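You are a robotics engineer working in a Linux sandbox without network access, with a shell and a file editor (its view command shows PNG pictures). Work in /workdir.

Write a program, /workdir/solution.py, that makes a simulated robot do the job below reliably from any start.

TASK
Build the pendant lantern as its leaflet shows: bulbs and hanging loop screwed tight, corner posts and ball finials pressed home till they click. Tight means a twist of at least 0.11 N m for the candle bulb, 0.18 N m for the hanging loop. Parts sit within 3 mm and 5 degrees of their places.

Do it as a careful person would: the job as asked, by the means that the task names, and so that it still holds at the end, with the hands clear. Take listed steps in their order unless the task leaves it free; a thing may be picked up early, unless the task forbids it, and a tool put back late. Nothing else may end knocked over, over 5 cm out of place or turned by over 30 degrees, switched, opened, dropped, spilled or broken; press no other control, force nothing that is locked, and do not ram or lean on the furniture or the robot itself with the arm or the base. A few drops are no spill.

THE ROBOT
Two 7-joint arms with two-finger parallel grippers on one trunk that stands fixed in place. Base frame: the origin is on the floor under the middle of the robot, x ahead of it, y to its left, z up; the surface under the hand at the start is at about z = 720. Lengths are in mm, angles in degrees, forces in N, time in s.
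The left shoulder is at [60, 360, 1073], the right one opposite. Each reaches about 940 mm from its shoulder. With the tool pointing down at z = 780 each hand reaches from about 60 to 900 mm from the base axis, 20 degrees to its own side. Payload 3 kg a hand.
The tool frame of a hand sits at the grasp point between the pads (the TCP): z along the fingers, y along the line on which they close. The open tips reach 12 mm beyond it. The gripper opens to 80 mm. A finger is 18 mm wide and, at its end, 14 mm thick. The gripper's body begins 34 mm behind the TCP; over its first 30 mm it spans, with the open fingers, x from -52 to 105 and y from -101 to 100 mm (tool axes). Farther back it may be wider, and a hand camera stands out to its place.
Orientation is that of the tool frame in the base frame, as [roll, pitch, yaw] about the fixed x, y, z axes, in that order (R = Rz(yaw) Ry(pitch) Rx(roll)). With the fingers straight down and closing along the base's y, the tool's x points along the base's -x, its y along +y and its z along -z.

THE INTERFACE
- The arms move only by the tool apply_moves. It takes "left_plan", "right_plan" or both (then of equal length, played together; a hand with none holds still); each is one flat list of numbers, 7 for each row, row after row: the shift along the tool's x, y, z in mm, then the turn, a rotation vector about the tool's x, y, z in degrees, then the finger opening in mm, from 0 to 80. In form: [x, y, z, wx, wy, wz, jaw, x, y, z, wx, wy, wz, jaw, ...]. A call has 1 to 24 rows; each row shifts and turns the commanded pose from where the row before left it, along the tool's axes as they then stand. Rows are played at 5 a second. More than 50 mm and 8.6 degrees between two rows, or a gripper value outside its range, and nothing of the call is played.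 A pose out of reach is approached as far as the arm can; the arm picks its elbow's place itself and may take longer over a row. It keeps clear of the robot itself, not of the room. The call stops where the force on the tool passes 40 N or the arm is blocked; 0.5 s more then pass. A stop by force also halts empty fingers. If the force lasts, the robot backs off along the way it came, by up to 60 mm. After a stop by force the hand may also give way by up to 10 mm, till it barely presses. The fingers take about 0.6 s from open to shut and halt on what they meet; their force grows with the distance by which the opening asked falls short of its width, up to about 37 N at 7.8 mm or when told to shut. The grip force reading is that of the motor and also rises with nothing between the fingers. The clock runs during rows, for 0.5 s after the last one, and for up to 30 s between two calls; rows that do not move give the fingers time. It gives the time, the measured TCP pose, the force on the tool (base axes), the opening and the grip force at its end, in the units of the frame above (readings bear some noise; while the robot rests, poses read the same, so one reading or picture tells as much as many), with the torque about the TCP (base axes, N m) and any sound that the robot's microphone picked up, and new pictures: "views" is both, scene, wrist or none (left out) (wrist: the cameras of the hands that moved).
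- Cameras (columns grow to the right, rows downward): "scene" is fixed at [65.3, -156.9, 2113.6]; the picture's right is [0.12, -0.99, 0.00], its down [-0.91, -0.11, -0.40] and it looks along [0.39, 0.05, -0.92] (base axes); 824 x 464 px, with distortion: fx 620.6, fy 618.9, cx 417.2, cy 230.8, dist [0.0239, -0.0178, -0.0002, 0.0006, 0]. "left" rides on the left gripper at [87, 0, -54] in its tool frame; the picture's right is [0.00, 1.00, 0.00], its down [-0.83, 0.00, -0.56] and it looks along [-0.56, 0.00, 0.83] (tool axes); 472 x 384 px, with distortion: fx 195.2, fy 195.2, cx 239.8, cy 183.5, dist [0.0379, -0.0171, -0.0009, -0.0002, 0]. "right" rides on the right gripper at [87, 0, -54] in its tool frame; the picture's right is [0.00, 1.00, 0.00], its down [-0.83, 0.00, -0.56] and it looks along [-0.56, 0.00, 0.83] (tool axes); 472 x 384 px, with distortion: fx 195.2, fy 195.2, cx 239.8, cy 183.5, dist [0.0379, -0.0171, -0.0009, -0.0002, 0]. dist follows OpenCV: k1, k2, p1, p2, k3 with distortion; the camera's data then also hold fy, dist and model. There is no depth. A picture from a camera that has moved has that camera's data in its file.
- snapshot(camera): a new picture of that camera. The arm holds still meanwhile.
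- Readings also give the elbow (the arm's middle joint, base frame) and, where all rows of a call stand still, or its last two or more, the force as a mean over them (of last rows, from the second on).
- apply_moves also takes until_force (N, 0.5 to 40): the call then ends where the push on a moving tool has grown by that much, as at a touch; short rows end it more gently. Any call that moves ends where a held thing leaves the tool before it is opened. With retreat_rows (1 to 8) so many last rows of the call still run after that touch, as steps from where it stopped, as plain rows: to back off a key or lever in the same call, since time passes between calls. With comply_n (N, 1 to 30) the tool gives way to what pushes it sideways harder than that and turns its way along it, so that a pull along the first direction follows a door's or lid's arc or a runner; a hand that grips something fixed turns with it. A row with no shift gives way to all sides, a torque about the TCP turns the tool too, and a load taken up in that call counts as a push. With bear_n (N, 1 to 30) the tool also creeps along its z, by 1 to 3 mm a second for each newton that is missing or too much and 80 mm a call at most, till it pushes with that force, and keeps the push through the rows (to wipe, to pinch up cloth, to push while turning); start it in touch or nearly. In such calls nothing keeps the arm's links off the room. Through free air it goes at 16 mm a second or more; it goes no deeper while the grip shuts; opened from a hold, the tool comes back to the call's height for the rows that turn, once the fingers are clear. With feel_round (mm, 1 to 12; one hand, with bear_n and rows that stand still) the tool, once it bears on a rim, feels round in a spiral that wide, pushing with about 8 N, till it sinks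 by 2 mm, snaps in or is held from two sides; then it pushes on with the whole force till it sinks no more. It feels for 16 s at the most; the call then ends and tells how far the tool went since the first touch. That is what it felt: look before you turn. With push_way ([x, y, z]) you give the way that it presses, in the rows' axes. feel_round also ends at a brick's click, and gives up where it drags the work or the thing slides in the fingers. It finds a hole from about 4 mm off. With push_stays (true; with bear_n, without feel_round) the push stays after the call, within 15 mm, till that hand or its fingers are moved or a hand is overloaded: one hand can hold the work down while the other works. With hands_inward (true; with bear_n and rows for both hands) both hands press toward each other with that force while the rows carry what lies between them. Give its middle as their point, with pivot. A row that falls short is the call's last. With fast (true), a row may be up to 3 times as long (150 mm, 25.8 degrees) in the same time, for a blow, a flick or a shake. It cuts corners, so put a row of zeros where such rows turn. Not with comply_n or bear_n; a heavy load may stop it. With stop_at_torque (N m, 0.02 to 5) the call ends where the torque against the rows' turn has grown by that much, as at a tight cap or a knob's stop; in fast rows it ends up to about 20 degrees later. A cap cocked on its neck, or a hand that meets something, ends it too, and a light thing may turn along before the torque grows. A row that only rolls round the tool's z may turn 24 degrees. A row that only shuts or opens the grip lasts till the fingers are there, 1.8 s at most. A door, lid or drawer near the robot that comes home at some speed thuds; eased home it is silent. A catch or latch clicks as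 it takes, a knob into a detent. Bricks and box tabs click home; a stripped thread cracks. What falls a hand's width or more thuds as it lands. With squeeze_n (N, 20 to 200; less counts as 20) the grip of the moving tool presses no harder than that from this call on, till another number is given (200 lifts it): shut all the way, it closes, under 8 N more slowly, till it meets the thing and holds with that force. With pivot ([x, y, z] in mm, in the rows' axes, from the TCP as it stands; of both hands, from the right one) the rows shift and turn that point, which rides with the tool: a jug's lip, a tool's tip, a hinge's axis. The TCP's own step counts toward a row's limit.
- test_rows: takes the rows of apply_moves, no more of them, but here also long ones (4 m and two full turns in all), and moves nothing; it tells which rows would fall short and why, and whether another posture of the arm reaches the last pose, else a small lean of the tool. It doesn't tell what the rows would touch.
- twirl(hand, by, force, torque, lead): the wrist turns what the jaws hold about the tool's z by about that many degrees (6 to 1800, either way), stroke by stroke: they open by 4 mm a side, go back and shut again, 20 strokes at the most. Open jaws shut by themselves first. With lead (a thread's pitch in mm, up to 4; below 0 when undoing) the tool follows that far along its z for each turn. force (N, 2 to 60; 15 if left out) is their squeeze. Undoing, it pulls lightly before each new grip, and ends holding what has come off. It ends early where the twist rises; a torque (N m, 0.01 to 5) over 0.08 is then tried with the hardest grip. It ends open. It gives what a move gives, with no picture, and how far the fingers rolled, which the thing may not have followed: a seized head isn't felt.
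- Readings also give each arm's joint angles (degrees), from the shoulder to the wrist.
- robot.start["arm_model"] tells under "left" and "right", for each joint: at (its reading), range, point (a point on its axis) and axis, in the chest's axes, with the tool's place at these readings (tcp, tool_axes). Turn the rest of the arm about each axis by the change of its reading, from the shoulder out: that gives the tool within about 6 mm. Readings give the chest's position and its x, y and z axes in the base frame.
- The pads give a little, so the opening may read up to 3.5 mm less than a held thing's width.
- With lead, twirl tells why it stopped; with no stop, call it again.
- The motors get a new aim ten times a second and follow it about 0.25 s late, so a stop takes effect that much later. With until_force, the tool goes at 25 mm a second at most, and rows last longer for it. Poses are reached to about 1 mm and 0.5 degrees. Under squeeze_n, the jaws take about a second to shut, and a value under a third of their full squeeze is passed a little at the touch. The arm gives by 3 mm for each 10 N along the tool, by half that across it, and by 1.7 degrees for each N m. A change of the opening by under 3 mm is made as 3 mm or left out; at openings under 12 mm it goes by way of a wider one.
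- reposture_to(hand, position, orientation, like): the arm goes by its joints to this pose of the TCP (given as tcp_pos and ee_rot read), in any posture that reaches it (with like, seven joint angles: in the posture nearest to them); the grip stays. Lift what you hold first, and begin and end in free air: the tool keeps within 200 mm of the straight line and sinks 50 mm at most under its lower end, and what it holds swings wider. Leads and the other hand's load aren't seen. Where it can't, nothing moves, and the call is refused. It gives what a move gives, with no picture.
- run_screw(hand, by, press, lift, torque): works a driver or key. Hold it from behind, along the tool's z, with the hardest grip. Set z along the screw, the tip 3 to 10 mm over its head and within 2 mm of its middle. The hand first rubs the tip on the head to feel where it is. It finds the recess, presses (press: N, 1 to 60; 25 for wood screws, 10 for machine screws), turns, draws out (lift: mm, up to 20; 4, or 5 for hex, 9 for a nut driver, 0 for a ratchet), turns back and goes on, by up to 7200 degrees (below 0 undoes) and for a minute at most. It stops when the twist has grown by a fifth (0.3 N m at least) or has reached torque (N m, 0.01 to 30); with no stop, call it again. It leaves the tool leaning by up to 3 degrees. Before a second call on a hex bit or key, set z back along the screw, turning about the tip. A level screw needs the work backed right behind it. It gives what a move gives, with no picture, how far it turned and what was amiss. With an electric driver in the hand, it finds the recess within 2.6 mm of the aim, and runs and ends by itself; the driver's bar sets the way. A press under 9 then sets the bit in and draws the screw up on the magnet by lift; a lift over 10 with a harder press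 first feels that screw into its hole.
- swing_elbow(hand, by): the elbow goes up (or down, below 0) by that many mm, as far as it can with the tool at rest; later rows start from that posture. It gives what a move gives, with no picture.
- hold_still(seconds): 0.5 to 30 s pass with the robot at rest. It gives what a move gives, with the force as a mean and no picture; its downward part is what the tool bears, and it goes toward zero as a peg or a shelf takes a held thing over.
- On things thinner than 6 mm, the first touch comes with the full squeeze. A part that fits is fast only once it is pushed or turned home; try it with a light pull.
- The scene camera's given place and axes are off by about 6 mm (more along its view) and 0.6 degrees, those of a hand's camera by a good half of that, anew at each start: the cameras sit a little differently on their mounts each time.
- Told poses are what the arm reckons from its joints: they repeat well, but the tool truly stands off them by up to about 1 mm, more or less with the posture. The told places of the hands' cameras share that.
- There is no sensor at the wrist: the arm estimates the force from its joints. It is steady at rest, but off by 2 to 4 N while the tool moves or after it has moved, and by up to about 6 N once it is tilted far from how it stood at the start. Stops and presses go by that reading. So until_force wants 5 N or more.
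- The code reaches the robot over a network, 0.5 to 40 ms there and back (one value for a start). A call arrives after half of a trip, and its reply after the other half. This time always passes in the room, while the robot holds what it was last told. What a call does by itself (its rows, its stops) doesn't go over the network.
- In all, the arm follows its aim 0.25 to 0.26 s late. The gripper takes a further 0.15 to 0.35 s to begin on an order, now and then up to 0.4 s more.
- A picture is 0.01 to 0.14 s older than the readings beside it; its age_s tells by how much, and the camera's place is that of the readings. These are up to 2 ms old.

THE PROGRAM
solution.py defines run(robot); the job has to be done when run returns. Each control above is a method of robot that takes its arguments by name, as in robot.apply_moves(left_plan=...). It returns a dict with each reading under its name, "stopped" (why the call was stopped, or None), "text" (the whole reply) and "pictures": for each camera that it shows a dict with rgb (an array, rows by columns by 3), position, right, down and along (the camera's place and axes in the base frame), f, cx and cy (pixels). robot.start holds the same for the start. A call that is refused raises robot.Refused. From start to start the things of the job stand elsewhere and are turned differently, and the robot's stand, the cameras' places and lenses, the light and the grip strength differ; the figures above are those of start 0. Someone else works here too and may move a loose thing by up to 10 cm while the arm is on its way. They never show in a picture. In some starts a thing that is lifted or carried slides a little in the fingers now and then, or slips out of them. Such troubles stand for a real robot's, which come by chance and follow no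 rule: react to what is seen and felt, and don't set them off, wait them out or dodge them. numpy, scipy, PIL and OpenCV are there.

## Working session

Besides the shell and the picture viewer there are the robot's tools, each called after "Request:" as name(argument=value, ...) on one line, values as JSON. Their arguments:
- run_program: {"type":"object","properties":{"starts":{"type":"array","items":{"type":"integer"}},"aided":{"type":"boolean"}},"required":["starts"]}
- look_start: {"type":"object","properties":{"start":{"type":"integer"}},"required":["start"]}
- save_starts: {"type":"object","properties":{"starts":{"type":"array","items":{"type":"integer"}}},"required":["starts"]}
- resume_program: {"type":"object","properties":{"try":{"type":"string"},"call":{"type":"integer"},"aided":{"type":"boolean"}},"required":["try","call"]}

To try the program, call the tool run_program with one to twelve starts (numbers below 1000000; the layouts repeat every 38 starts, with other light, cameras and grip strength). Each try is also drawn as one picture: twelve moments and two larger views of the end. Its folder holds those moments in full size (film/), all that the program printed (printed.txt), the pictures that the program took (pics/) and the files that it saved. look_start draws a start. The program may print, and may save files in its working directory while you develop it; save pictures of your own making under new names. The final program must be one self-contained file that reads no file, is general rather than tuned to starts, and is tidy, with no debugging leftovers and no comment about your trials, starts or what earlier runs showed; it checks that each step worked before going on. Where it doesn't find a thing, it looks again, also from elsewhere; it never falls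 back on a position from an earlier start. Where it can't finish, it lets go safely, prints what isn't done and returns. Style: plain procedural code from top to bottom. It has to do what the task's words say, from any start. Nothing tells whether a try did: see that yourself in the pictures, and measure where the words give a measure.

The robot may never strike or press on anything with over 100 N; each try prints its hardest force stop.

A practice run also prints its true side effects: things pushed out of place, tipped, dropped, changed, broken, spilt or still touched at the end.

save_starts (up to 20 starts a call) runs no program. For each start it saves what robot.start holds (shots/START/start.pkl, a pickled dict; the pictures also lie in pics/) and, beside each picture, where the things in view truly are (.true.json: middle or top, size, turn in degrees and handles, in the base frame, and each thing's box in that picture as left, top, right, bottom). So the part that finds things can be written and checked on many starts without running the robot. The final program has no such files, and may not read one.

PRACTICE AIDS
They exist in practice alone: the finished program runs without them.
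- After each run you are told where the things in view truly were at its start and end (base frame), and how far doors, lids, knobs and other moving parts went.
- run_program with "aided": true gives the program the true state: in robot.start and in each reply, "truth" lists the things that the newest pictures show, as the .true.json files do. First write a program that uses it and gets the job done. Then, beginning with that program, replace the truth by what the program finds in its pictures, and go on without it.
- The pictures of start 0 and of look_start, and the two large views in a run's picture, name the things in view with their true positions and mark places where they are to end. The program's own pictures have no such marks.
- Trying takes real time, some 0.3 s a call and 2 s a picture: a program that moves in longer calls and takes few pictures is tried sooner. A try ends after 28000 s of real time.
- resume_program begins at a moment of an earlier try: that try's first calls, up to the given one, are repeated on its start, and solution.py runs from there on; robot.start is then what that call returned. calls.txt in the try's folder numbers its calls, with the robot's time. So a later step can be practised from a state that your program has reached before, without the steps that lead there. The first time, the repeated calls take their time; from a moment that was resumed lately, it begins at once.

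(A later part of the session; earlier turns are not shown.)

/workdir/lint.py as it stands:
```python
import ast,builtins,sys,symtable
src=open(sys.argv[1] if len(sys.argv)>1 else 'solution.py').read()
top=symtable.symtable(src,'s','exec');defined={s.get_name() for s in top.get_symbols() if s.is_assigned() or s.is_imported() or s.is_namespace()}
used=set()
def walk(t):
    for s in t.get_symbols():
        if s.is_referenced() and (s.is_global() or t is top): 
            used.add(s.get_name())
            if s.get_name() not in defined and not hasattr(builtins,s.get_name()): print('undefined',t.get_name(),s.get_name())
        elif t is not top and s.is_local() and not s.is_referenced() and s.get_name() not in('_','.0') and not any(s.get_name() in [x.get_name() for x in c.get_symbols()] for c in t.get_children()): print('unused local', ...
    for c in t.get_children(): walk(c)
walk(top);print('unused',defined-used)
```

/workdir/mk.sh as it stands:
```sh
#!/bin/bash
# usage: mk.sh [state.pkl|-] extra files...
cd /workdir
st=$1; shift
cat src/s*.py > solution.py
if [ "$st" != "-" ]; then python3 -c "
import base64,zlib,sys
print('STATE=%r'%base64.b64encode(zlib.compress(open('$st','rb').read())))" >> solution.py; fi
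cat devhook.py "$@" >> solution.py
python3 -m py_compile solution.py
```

```bash
cd /workdir && sed -n 432,475p runs/054_start240/trace.txt | cut -c1-230; sed -n 725,760p runs/054_start240/trace.txt | cut -c1-170; cat src/s6_room.py
```

```text
PLAN bulb left [ 459.9 -272.   740.8] tilt 97.2 dir -163 yaw -72.9 pick [17.1 -7.2 -0. ] to [650.5 -35.1 802.5] [-124.3   90.     0. ]
#296 t618 r 24  [ 428.4 -513.8 1067.2] [-18.8  -0.1  -0. ] F [ 0.   1.2 -0.3] w 47.6 0.0 q [-17 -26  -5 146  -2  60  -2]  
#297 t620 r 5  [ 379.  -558.6 1080.2] [-30.   -0.2   0. ] F [1.  0.  0.6] w 47.6 0.1 q [-23 -32  -8 148  -5  63   2]  
#298 t626 l 24  [ 418.6 -218.6  806. ] [30.  -0.2 -0.2] F [-1.2 -1.2  0. ] w 48.0 0.1 q [ 26  52  38  93 -41  49 111]  
#299 t629 l 8  [ 421.2 -284.5  782.6] [17.  -7.5 -0.1] F [-2.6 -0.2  2. ] w 48.0 0.1 q [ 39  62  33  75 -46  55 102]  
#300 t630 l 1  [ 421.1 -284.5  782.5] [17.  -7.5 -0.1] F [-2.8 -0.2  2.2] w 48.0 0.0 q [ 39  62  33  75 -46  55 102]  
#301 look 63 ['bring', 'transfer', 'take']
   fit bulb look_again moved [0.4 0.2 0. ] [ 0.5 -0.3  0. ] agree 0.91 
   fit bulb look_again moved [1.6 0.5 0. ] [-3.4 -0.8  0.1] agree 0.54 
#302 t631 l 4 {'squeeze_n': 200} [ 421.1 -284.5  782.6] [17.  -7.5 -0.1] F [-2.8 -0.2  2. ] w 48.0 0.0 q [ 39  62  33  75 -46  55 102]  
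#303 t632 l 1  [ 420.4 -284.   773.9] [17.  -7.5 -0.2] F [-1.1 -0.5  2.6] w 48.0 0.1 q [ 38  63  34  74 -48  55 102]  
#304 t634 l 8 {'until_force': 10.0} [ 421.  -284.   736.7] [17.  -7.5 -0.1] F [-3.1 -0.6 -0.9] w 48.0 0.1 q [ 40  67  32  72 -48  53 103]  
#305 t636 l 4 {'squeeze_n': 200} [ 421.  -284.   736.7] [17.  -7.5 -0.1] F [-1.7 -0.5  0.4] w 29.6 33.5 q [ 40  67  32  72 -48  53 103]  
#306 t654 l 13  [ 594.3 -184.1  781.3] [16.9 -7.9 -0.2] F [-1.1 -1.5  1.4] w 29.6 33.1 q [ 26  65  32  68 -45  55  84]  
#307 t655 l 1  [ 594.9 -183.4  782.4] [16.9 -8.  -0.2] F [-2.6  0.4  0. ] w 29.6 33.1 q [ 26  65  32  68 -45  55  85]  
#308 look 64 ['bring', 'transfer', 'insert']
#309 t663 l 24  [586.6 -43.1 859.9] [-87.   -0.2   0.1] F [-0.5 -1.  -0.5] w 29.6 33.1 q [ -9  54  56  98 -52  58 -21]  
#310 t668 l 23  [649.9  44.7 887.7] [-124.1   90.    -0. ] F [-3.1  5.3 -0.1] w 29.6 33.1 q [ 29  58  24  83 -97 111 -41]  
#311 t668 l 1  [649.8  44.8 887.4] [-124.1   90.    -0. ] F [-3.1  5.3 -0.2] w 29.6 33.3 q [ 29  58  24  83 -97 111 -41]  
#312 look 65 ['transfer', 'insert', 'check_load']
   fit bulb fitted moved [-0.  -0.2 -0.2] [-0.4 -0.2  0. ] agree 0.79 
   fit bulb fitted moved [-0.  -0.3 -0.1] [-0.9 -0.1  0. ] agree 0.75 
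#313 t672 l 13  [650.1 -35.4 866.7] [-124.3   89.5    0.5] F [-0.8  5.6  2.7] w 29.6 32.8 q [ 39  72  23  60 -98 113 -48]  
#314 t673 l 1  [650.1 -35.4 866.7] [-124.3   89.5    0.5] F [-1.   5.6  2.9] w 29.6 32.0 q [ 39  72  23  60 -98 113 -48]  
#315 look 66 ['bring', 'transfer', 'insert']
   fit base sight_lantern moved [ 0.9 -0.8 -0.1] [ 0.  -0.   0.1] agree 0.94 
   SIGHT base 20 0.94
#316 t674 l 3 {'until_force': 7.0} [650.6 -35.8 859.5] [-124.3   89.5    0.5] F [-2.9  5.6  1.2] w 29.6 33.3 q [ 39  73  23  58 -98 113 -48]  
#317 t675 l 1  [650.6 -35.8 859.6] [-124.2   89.5    0.5] F [-2.8  5.6  1.2] w 29.4 33.1 q [ 39  73  23  58 -98 113 -48]  
#318 look 67 ['bring', 'transfer', 'insert']
   fit base sight_lantern moved [ 0.7 -1.  -0.1] [ 0.  -0.   0.1] agree 0.89 
   SIGHT base 30 0.89
#319 t676 l 2 {'until_force': 7.0} [650.5 -37.3 856. ] [-124.3   89.5    0.5] F [-2.5  4.2  1.6] w 29.4 33.0 q [ 40  74  23  57 -99 113 -49]  
   fit bulb fitted moved [ 0.1 -0.2 -0.2] [-0.1 -0.2  0. ] agree 0.29 
   fit bulb fitted moved [ 0.1  0.3 -2.8] [-1.1 -0.   0. ] agree 0.89 
#320 t677 l 2  [650.2 -36.4 867.1] [-124.3   89.5    0. ] F [-3.6  4.3  2.7] w 29.4 33.1 q [ 39  72  23  59 -98 113 -49]  
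#321 t682 l 24  [623.3  51.3 886.8] [-124.6   67.1    0. ] F [-2.7  2.7 -0.6] w 29.4 32.7 q [ 15  48  37  96 -87  97 -39]  
#322 t684 l 6  [650.4  43.9 886.7] [-124.4   89.6    0.1] F [-1.7  4.8  3.2] w 29.4 32.5 q [ 27  59  27  84 -99 112 -41]  
#323 t685 l 1  [650.4  43.9 886.6] [-124.5   89.6    0.1] F [-1.5  4.8  3.1] w 29.4 33.4 q [ 27  59  27  84 -99 112 -41]  
#324 look 68 ['transfer', 'insert', 'check_load']
   fit bulb fitted moved [ 0.5 -0.  -0.5] [-1.9 -0.4  0. ] agree 0.57 
   fit bulb fitted moved [ 0.8  0.6 -0.7] [ 1.8 -0.2 -0.1] agree 0.44 
#325 t690 l 24  [640.3 -26.9 887.1] [-124.4   80.3    0.6] F [-2.   2.7  1.9] w 29.4 32.8 q [ 34  63  28  71 -93 109 -45]  
#326 t692 l 4  [649.5 -35.8 867.3] [-124.4   87.6    0.4] F [-5.1  3.   0.1] w 29.4 33.2 q [ 39  71  23  61 -97 112 -48]  
PLAN bulb right [ 639.7 -407.6  730.8] tilt 83.8 dir -52 yaw 37.7 pick [127.7  -8.8  -0.2] to [639.   27.2 802.5] [130.4  75.   -0. ]
#529 t1079 l 24  [ 379.4  559.8 1080.6] [30.2 -0.  -0. ] F [-2.8  1.7 -0.3] w 47.6 0.1 q [ -8 -33 -22 147 -13  65   9]  
#530 t1079 l 1  [ 379.5  559.7 1080.4] [30.1 -0.   0.1] F [-2.8  1.7 -0.1] w 47.6 0.1 q [ -8 -33 -22 147 -13  65   9]  
#531 t1084 r 23  [ 665.6 -440.4  779.8] [127.9  -8.9  -0.4] F [-0.5 -1.5 -0.7] w 42.8 0.0 q [  -6   39   -3  107   13   41 -146]  
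#532 t1085 r 1  [ 665.6 -440.4  779.9] [127.8  -8.9  -0.4] F [-0.8 -1.2 -0.6] w 42.8 0.1 q [  -6   39   -3  107   13   41 -146]  
#533 look 93 ['bring', 'transfer', 'take']
   fit bulb look_again moved [-0.5  0.7  0. ] [1.3 0.6 0.1] agree 0.88 
   fit bulb look_again moved [ 1.1 -1.5  0. ] [0.2 0.  0. ] agree 0.59 
#534 t1087 r 4 {'squeeze_n': 200} [ 665.6 -440.5  779.9] [127.8  -8.9  -0.4] F [-0.7 -1.4 -1. ] w 39.6 0.1 q [  -6   39   -3  107   13   41 -146]  
#535 t1088 r 1  [ 665.  -439.7  772.2] [128.3  -9.8  -0.2] F [ 1.4 -1.8  1.4] w 39.6 0.0 q [  -6   40   -3  106   13   42 -147]  
#536 t1090 r 8 {'until_force': 10.0} [ 664.9 -439.3  734. ] [128.3  -9.9  -0.2] F [-0.7 -0.4  1.4] w 39.6 0.0 q [  -7   45   -2  104   13   39 -147]  
#537 t1091 r 4 {'squeeze_n': 200} [ 664.9 -439.2  734. ] [128.3  -9.9  -0.2] F [-0.6 -0.3  1.4] w 30.4 32.5 q [  -7   45   -2  104   13   39 -147]  
#538 t1097 r 7  [ 665.3 -439.2  779.3] [128.3 -10.3  -0.1] F [ 1.2 -0.1  0. ] w 30.4 33.0 q [  -7   40   -2  106   12   43 -146]  
#539 t1098 r 1  [ 665.3 -439.2  779.1] [128.3 -10.3  -0.1] F [ 0.9 -0.2  0.2] w 30.4 33.0 q [  -7   40   -2  106   12   43 -146]  
#540 look 94 ['bring', 'transfer', 'insert']
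#541 t1104 r 24  [541.2  13.2 885.6] [130.5  74.8  -0.1] F [-0.8  1.7 -4.3] w 30.4 32.9 q [ 82  46 -31 102 -51  73 -44]  
#542 t1105 r 2  [559.1  26.1 885.1] [130.6  75.1  -0.1] F [-0.6  1.8 -2.1] w 30.4 33.4 q [ 80  49 -31  96 -51  74 -46]  
#543 t1105 r 1  [559.2  26.4 885.3] [130.6  75.1  -0.1] F [-1.2  2.5 -2.4] w 30.4 33.0 q [ 80  49 -31  96 -51  74 -46]  
#544 look 95 ['transfer', 'insert', 'check_load']
   fit bulb fitted moved [-0.1  0.1  0.5] [-0.8  0.1  0. ] agree 1.00 
   fit bulb fitted moved [-0.2  0.2  1.5] [-1.7  0.  -0. ] agree 1.00 
#545 t1107 r 5  [639.4  25.8 864.4] [130.6  74.5  -0.2] F [-0.9  0.7 -2. ] w 30.4 32.4 q [ 71  59 -31  82 -50  71 -51]  
#546 t1108 r 1  [639.2  26.  864.6] [130.5  74.5  -0.2] F [-1.   0.6 -2.1] w 30.4 33.0 q [ 71  59 -31  82 -50  71 -51]  
#547 look 96 ['bring', 'transfer', 'insert']
   fit base sight_lantern moved [-1.   0.8 -0.2] [0.  0.  0.1] agree 0.99 
   SIGHT base 106 0.99
#548 t1109 r 3 {'until_force': 7.0} [638.5  27.5 857. ] [130.5  74.5  -0.2] F [-2.5  0.5 -4.3] w 30.4 33.0 q [ 71  60 -30  81 -50  72 -51]  
#549 t1110 r 1  [638.6  27.2 857.3] [130.5  74.5  -0.2] F [-2.8  1.4 -4.3] w 30.4 33.5 q [ 71  60 -30  81 -50  71 -51]  
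#550 look 97 ['bring', 'transfer', 'insert']
   fit base sight_lantern moved [-0.9  0.6 -0.1] [0. 0. 0.] agree 1.00 
   SIGHT base 123 1.00
#551 t1110 r 1 {'until_force': 7.0} [638.3  27.3 854.3] [130.5  74.   -0.2] F [-0.3  2.4 -2.8] w 30.4 32.9 q [ 71  60 -30  81 -50  71 -51]  
   fit bulb fitted moved [-0.1  0.   0. ] [0. 0. 0.] agree 1.00 
   fit bulb fitted moved [-0.2  0.2  0.8] [-0.5  0.  -0. ] agree 1.00 
#552 t1111 r 1 {'until_force': 10.0} [638.2  27.4 853.4] [130.5  74.   -0.2] F [-0.3  3.1 -3.7] w 30.4 33.0 q [ 71  60 -30  81 -50  71 -51]  
#553 t1113 r 7 {'until_force': 7.0} [638.5  26.6 844.7] [130.5  74.   -0.1] F [-4.4  2.   0.4] w 30.4 33.1 q [ 70  61 -30  80 -50  71 -50]  

# ---------------------------------------------------------------- room to move

THINGS = []  # everything of the kit: kind, pose, and seat (its pose on the base) once it is built in
ROOM = {"edges": np.zeros((1, 3)), "clutter": np.zeros((0, 3))}  # the table's edges, and whatever else stands on it
PALM_BOXES = np.array([[(-24, -103, -62), (24, 103, -34)], [(-32, -103, -150), (32, 103, -55)],
                       [(-52, -19, -85), (-20, 19, -43)], [(25, -7, -112), (62, 7, -78)],
                       [(55, -7, -94), (90, 7, -62)]], float)
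PALM_CORNERS = np.array([corner for low_high in PALM_BOXES for corner in itertools.product(*low_high.T)])
CAMERA_BALL = (94.0, 0.0, -63.0), 23.0
SURVEY_Z = TABLE_Z + 320.0  # a hand at this height clears everything on the table


def skin(form, gap=5.0):
    """Points all over a shape's surface."""
    points = [form["corners"], form["creases"][:, :3]]
    for solid in form["solids"]:
        low, high, planes = solid["corners"].min(0), solid["corners"].max(0), solid["planes"]
        grid = np.array(list(itertools.product(*[np.linspace(a, b, int((b - a) / gap) + 2) for a, b in zip(low, high)])))
        heights = grid @ planes[:, :3].T + planes[:, 3]
        onto = grid - heights.max(1)[:, None] * planes[heights.argmax(1), :3]
        points.append(onto[np.abs(heights.max(1)) < gap / 2])
    points = np.vstack(points)
    return points[np.unique(np.round(points / (0.7 * gap)), axis=0, return_index=True)[1]]


SKINS = {kind: skin(form) for kind, form in SHAPES.items()}


def every(kind):
    return [thing for thing in THINGS if thing["kind"] == kind]


def the(kind):
    if not every(kind):
        raise Setback(f"the {kind} is not to be seen")
    return every(kind)[0]


def besides(*left_out):
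    """The things that rest somewhere, but for these."""
    left_out += tuple(ARMS[hand]["load"] for hand in HANDS)
    return [thing for thing in THINGS if not any(thing is other for other in left_out)]


def posed(things):
    return [(SHAPES[thing["kind"]], thing["pose"]) for thing in things]


def middle_of(kind, pose):
    return carry(pose, SHAPES[kind]["middle"])


def within_table(points):
    """How far points lie inside the table's edge."""
    return -(np.asarray(points)[..., :2] @ ROOM["edges"][:, :2].T + ROOM["edges"][:, 2]).max(-1)


def obstacles(things):
    return np.vstack([ROOM["clutter"]] + [carry(thing["pose"], SKINS[thing["kind"]]) for thing in things])


def box_distance(points, boxes):
    if len(points) == 0:
        return 99.0
    outside = np.maximum(np.maximum(boxes[:, 0] - points[:, None], points[:, None] - boxes[:, 1]), 0)
    return float(np.sqrt((outside * outside).sum(2).min()))


def hand_room(pose, jaw, points):
    """The room that the fingers, palm and camera have among these points, up to 40 mm."""
    local = carry(inverse(pose), points)
    local = local[(np.abs(local - (43, 0, -70)) < (115, 145, 122)).all(1)]
    local[:, 1] = np.abs(local[:, 1])
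    fingers = np.array([[(-9, 0, -7), (9, 15, 12)], [(-10, 9, -14), (10, 22, -7)],
                        [(-10, 13, -36), (10, 27, -14)]]) + (0, jaw / 2, 0)
    middle, radius = CAMERA_BALL
    body = min(box_distance(local, PALM_BOXES), np.linalg.norm(local - middle, axis=1).min(initial=99) - radius,
               carry(pose, PALM_CORNERS)[:, 2].min() - TABLE_Z, carry(pose, middle)[2] - radius - TABLE_Z)
    return min(box_distance(local, fingers), body - 1, 40.0)


def arm_balls(hand, joints):
    """Balls that cover the forearm and wrist, for rows of joint angles: centres and radii."""
    tools, points, axes = arm_frames(hand, joints)
    elbow, wrist, cross = points[:, 3], points[:, 4], axes[:, 5]
    balls = [(tools[:, :3, 3] - back * tools[:, :3, 2], radius) for back, radius in ((135, 47), (190, 52), (250, 55))]
    balls += [(wrist + side * cross, 58) for side in (-75, 0, 75)]
    balls += [(wrist + share * (elbow - wrist) + side * cross, 55) for share in (0.2, 0.4) for side in (-60, 60)]
    balls += [(wrist + share * (elbow - wrist), 85) for share in (0.6, 0.8, 1.0)]
    return np.stack([centre for centre, _ in balls], 1), np.array([radius for _, radius in balls])


def arm_room(hand, joints, tree):
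    """The room that the arm has from the table, the other arm's foot and a tree of points, for rows of joint angles."""
    centres, radii = arm_balls(hand, joints)
    nearest = tree.query(centres, distance_upper_bound=140)[0]
    foot = np.linalg.norm(centres[..., :2] - ARMS[other_hand(hand)]["points"][0, :2], axis=-1) - 110
    return (np.min([nearest, foot, centres[..., 2] - TABLE_Z], axis=0) - radii).min(1)


def load_room(load, pose, points):
    """The room that a held thing has among these points, up to 40 mm."""
    if load is None:
        return 40.0
    form, at = SHAPES[load["kind"]], pose @ load["grip"]
    near = points[(np.abs(points - carry(at, form["middle"])) < form["radius"] + 40).all(1)]
    return min(distance_to(form, at, near).min(initial=40.0), carry(at, form["corners"])[:, 2].min() - TABLE_Z)


def sweep(hand, a, b, speed):
    """The poses of the rows from a to b, turning the way round that the wrist can."""
    start, end = hand_angles(hand, a), hand_angles(hand, b)
    count = int(np.ceil(max(apart(a, b) / speed, np.linalg.norm(end - start) / min(7.5, 0.35 * speed), 1)))
    return [hand_pose(a[:3, 3] + share * (b[:3, 3] - a[:3, 3]), *(start + share * (end - start)))
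            for share in np.linspace(0, 1, count + 1)[1:]]


def ways_up(hand, pose, level, clear):
    """Up to two poses at this level to which the hand can rise, straight up if it can."""
    rise = max(level - pose[2, 3], 0)
    inward = -carry(turn(z=bearing(hand, pose[:3, 3])), compass(8)[[0, 1, 7, 2, 6, 3, 5, 4]])
    sides = [np.zeros(3)] + [out * way for out in (45, 110) for way in inward]
    tops = [shift(*(side + rise * UP)) @ pose for side in sides]
    reached = spare_turn(hand, postures(hand, tops), np.array(tops)) > 2
    return list(itertools.islice((top for top, good in zip(tops, reached) if good and clear(pose, top)), 2))


def routes(hand, start, goal, clear):
    """Ways from start to goal as lists of corners, the low and short ones first."""
    low, high = sorted((start[2, 3], goal[2, 3]))
    yield [goal]
    for level in [*np.arange(low, high - 20, 50), *(high + np.array([0, 25, 55, 90, 130, 180, 240, 310]))]:
        for up, over in itertools.product(*[ways_up(hand, pose, level, clear) for pose in (start, goal)]):
            middle = (up[:3, 3] + over[:3, 3]) / 2
            first, last = hand_angles(hand, up), hand_angles(hand, over)
            yield [up, over, goal]
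            yield [up, hand_pose(over[:3, 3], *first), over, goal]
            yield [up, hand_pose(up[:3, 3], *last), over, goal]
            for out in (stretch(hand, middle), 560.0, 680.0, 420.0):
                place = middle + (out - stretch(hand, middle)) * turn(z=bearing(hand, middle))[:3, 0]
                yield [up, hand_pose(place, (first[0] + last[0]) / 2), over, goal]
                yield [up, hand_pose(place, first[0]), hand_pose(place, last[0]), over, goal]


def find_way(hand, joints, start, goal, onward, jaw, load):
    """The corners of a way that keeps hand, load and arm clear and lets the arm go on to a pose, or None.

    A load keeps away from the table's edges if it can.
    """
    points = obstacles(besides())
    tree, known = cKDTree(points), {}

    def room(pose):
        key = pose.round(2).tobytes()
        if key not in known:
            known[key] = min(hand_room(pose, jaw, points), load_room(load, pose, points))
        return known[key]

    def inland(pose):
        return within_table(middle_of(load["kind"], pose @ load["grip"])) if load else np.inf

    def keeps(measure, poses, wanted, slack, growth):
        limits = [(end[:3, 3], measure(end) - slack) for end in (start, goal)]
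        return all(measure(pose) >= min(wanted, *[least + np.linalg.norm((pose[:3, 3] - end) * growth)
                                                  for end, least in limits]) for pose in poses)

    def clear(a, b):
        poses = sweep(hand, a, b, 15.0)
        return keeps(inland, poses, *brink) and keeps(room, poses, margin, 1, 0.01 * margin)

    present = arm_room(hand, joints[None], tree)[0]
    demands = [(18.0, (130, 20, (0.25, 0.25, 0))), (12.0, (130, 25, 0)), (7.0, (-np.inf, 0, 0))]
    for margin, brink in demands if load else demands[::2]:
        for corners in routes(hand, start, goal, clear):
            if all(clear(a, b) for a, b in zip([start] + corners, corners)):
                rows = [pose for a, b in zip([start] + corners, corners + [onward]) for pose in sweep(hand, a, b, 30.0)]
                angles = follow(hand, joints, rows)
                rooms = arm_room(hand, angles, tree)
                if (spare_turn(hand, angles, np.array(rows))[1:].min() > 0
                        and rooms.min() > min(margin, present - 2, max(rooms[-1] - 2, 0))):
                    return corners
    return None


def exposure(hand, start, corners):
    """The rough chance that a load which slips on this way ends on the floor; infinite where there is no way."""
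    if corners is None:
        return np.inf
    places = np.array([pose[:3, 3] for a, b in zip([start] + corners, corners) for pose in sweep(hand, a, b, 30.0)])
    return np.clip(0.5 - 0.75 * within_table(places) / (places[:, 2] - TABLE_Z + 30), 0, 1).mean()


def go_if_clear(hand, goal, onward):
    """Go to a pose if there is a clear way. Tells whether there was."""
    arm = ARMS[hand]
    jaw = max(arm["jaw"], float(reading(hand, "grip_width")))
    corners = find_way(hand, reading(hand, "joint angles"), arm["aim"], goal, onward, jaw, arm["load"])
    if corners is None:
        return False
    legs = [(a, b) for a, b in zip([arm["aim"]] + corners, corners) if b is goal or not np.allclose(a, b)]
    stopped = play(hand, [pose for a, b in legs for pose in sweep(hand, a, b, 25.0 if arm["load"] else 35.0) + [b]])
    if stopped or apart(arm["aim"], goal) > 3 or np.linalg.norm(turn_between(arm["aim"], goal)) > 2:
        raise Setback(stopped or f"the {hand} hand fell short")
    return True


def make_way(hand, goal, onward):
    """Go to a pose, if need be with stops at which the elbow is lifted."""
    if go_if_clear(hand, goal, onward):
        return
    points = obstacles(besides())
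    stops = [stop for stop in (shift(z=60) @ goal, hand_pose([*goal[:2, 3], SURVEY_Z], hand_angles(hand, goal)[0]))
             if min(hand_room(stop, 80, points), load_room(ARMS[hand]["load"], stop, points)) > 7]
    for stop in [None] + stops + stops[:1]:
        if stop is None or go_if_clear(hand, stop, stop):
            command("swing_elbow", hand=hand, by=300)
            ARMS[hand].update(aim=tool_pose(hand), rests=0)
            if go_if_clear(hand, goal, onward):
                return
    raise Setback(f"there is no clear way for the {hand} hand")


def park(hand):
    """Put a hand well out of the other's way, and bring its arm back into its easy posture."""
    side = np.sign(ARMS[hand]["points"][0, 1])
    pose = hand_pose((380, side * 560, SURVEY_Z + 40), side * 30)
    if apart(ARMS[hand]["aim"], pose) > 30:
        make_way(hand, pose, pose)
        easy = postures(hand, [pose])[0]
        if np.abs(easy - reading(hand, "joint angles")).max() > 30:
            command("reposture_to", hand=hand, position=pose[:3, 3].tolist(), like=easy.tolist(),
                    orientation=Rotation.from_matrix(pose[:3, :3]).as_euler("xyz", degrees=True).tolist())
            ARMS[hand].update(aim=tool_pose(hand), rests=0)


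def travel(hand, goal, onward=None):
    """Go to a pose in free air, in a posture from which the hand can go straight on to onward."""
    park(other_hand(hand))
    make_way(hand, goal, goal if onward is None else onward)
```

```bash
cd /workdir && ./mk.sh - && python3 lint.py | grep -v "unused local"; cp -r src src_055
```

```text
undefined restore STATE
unused {'time', 'skin', 'core'}
```

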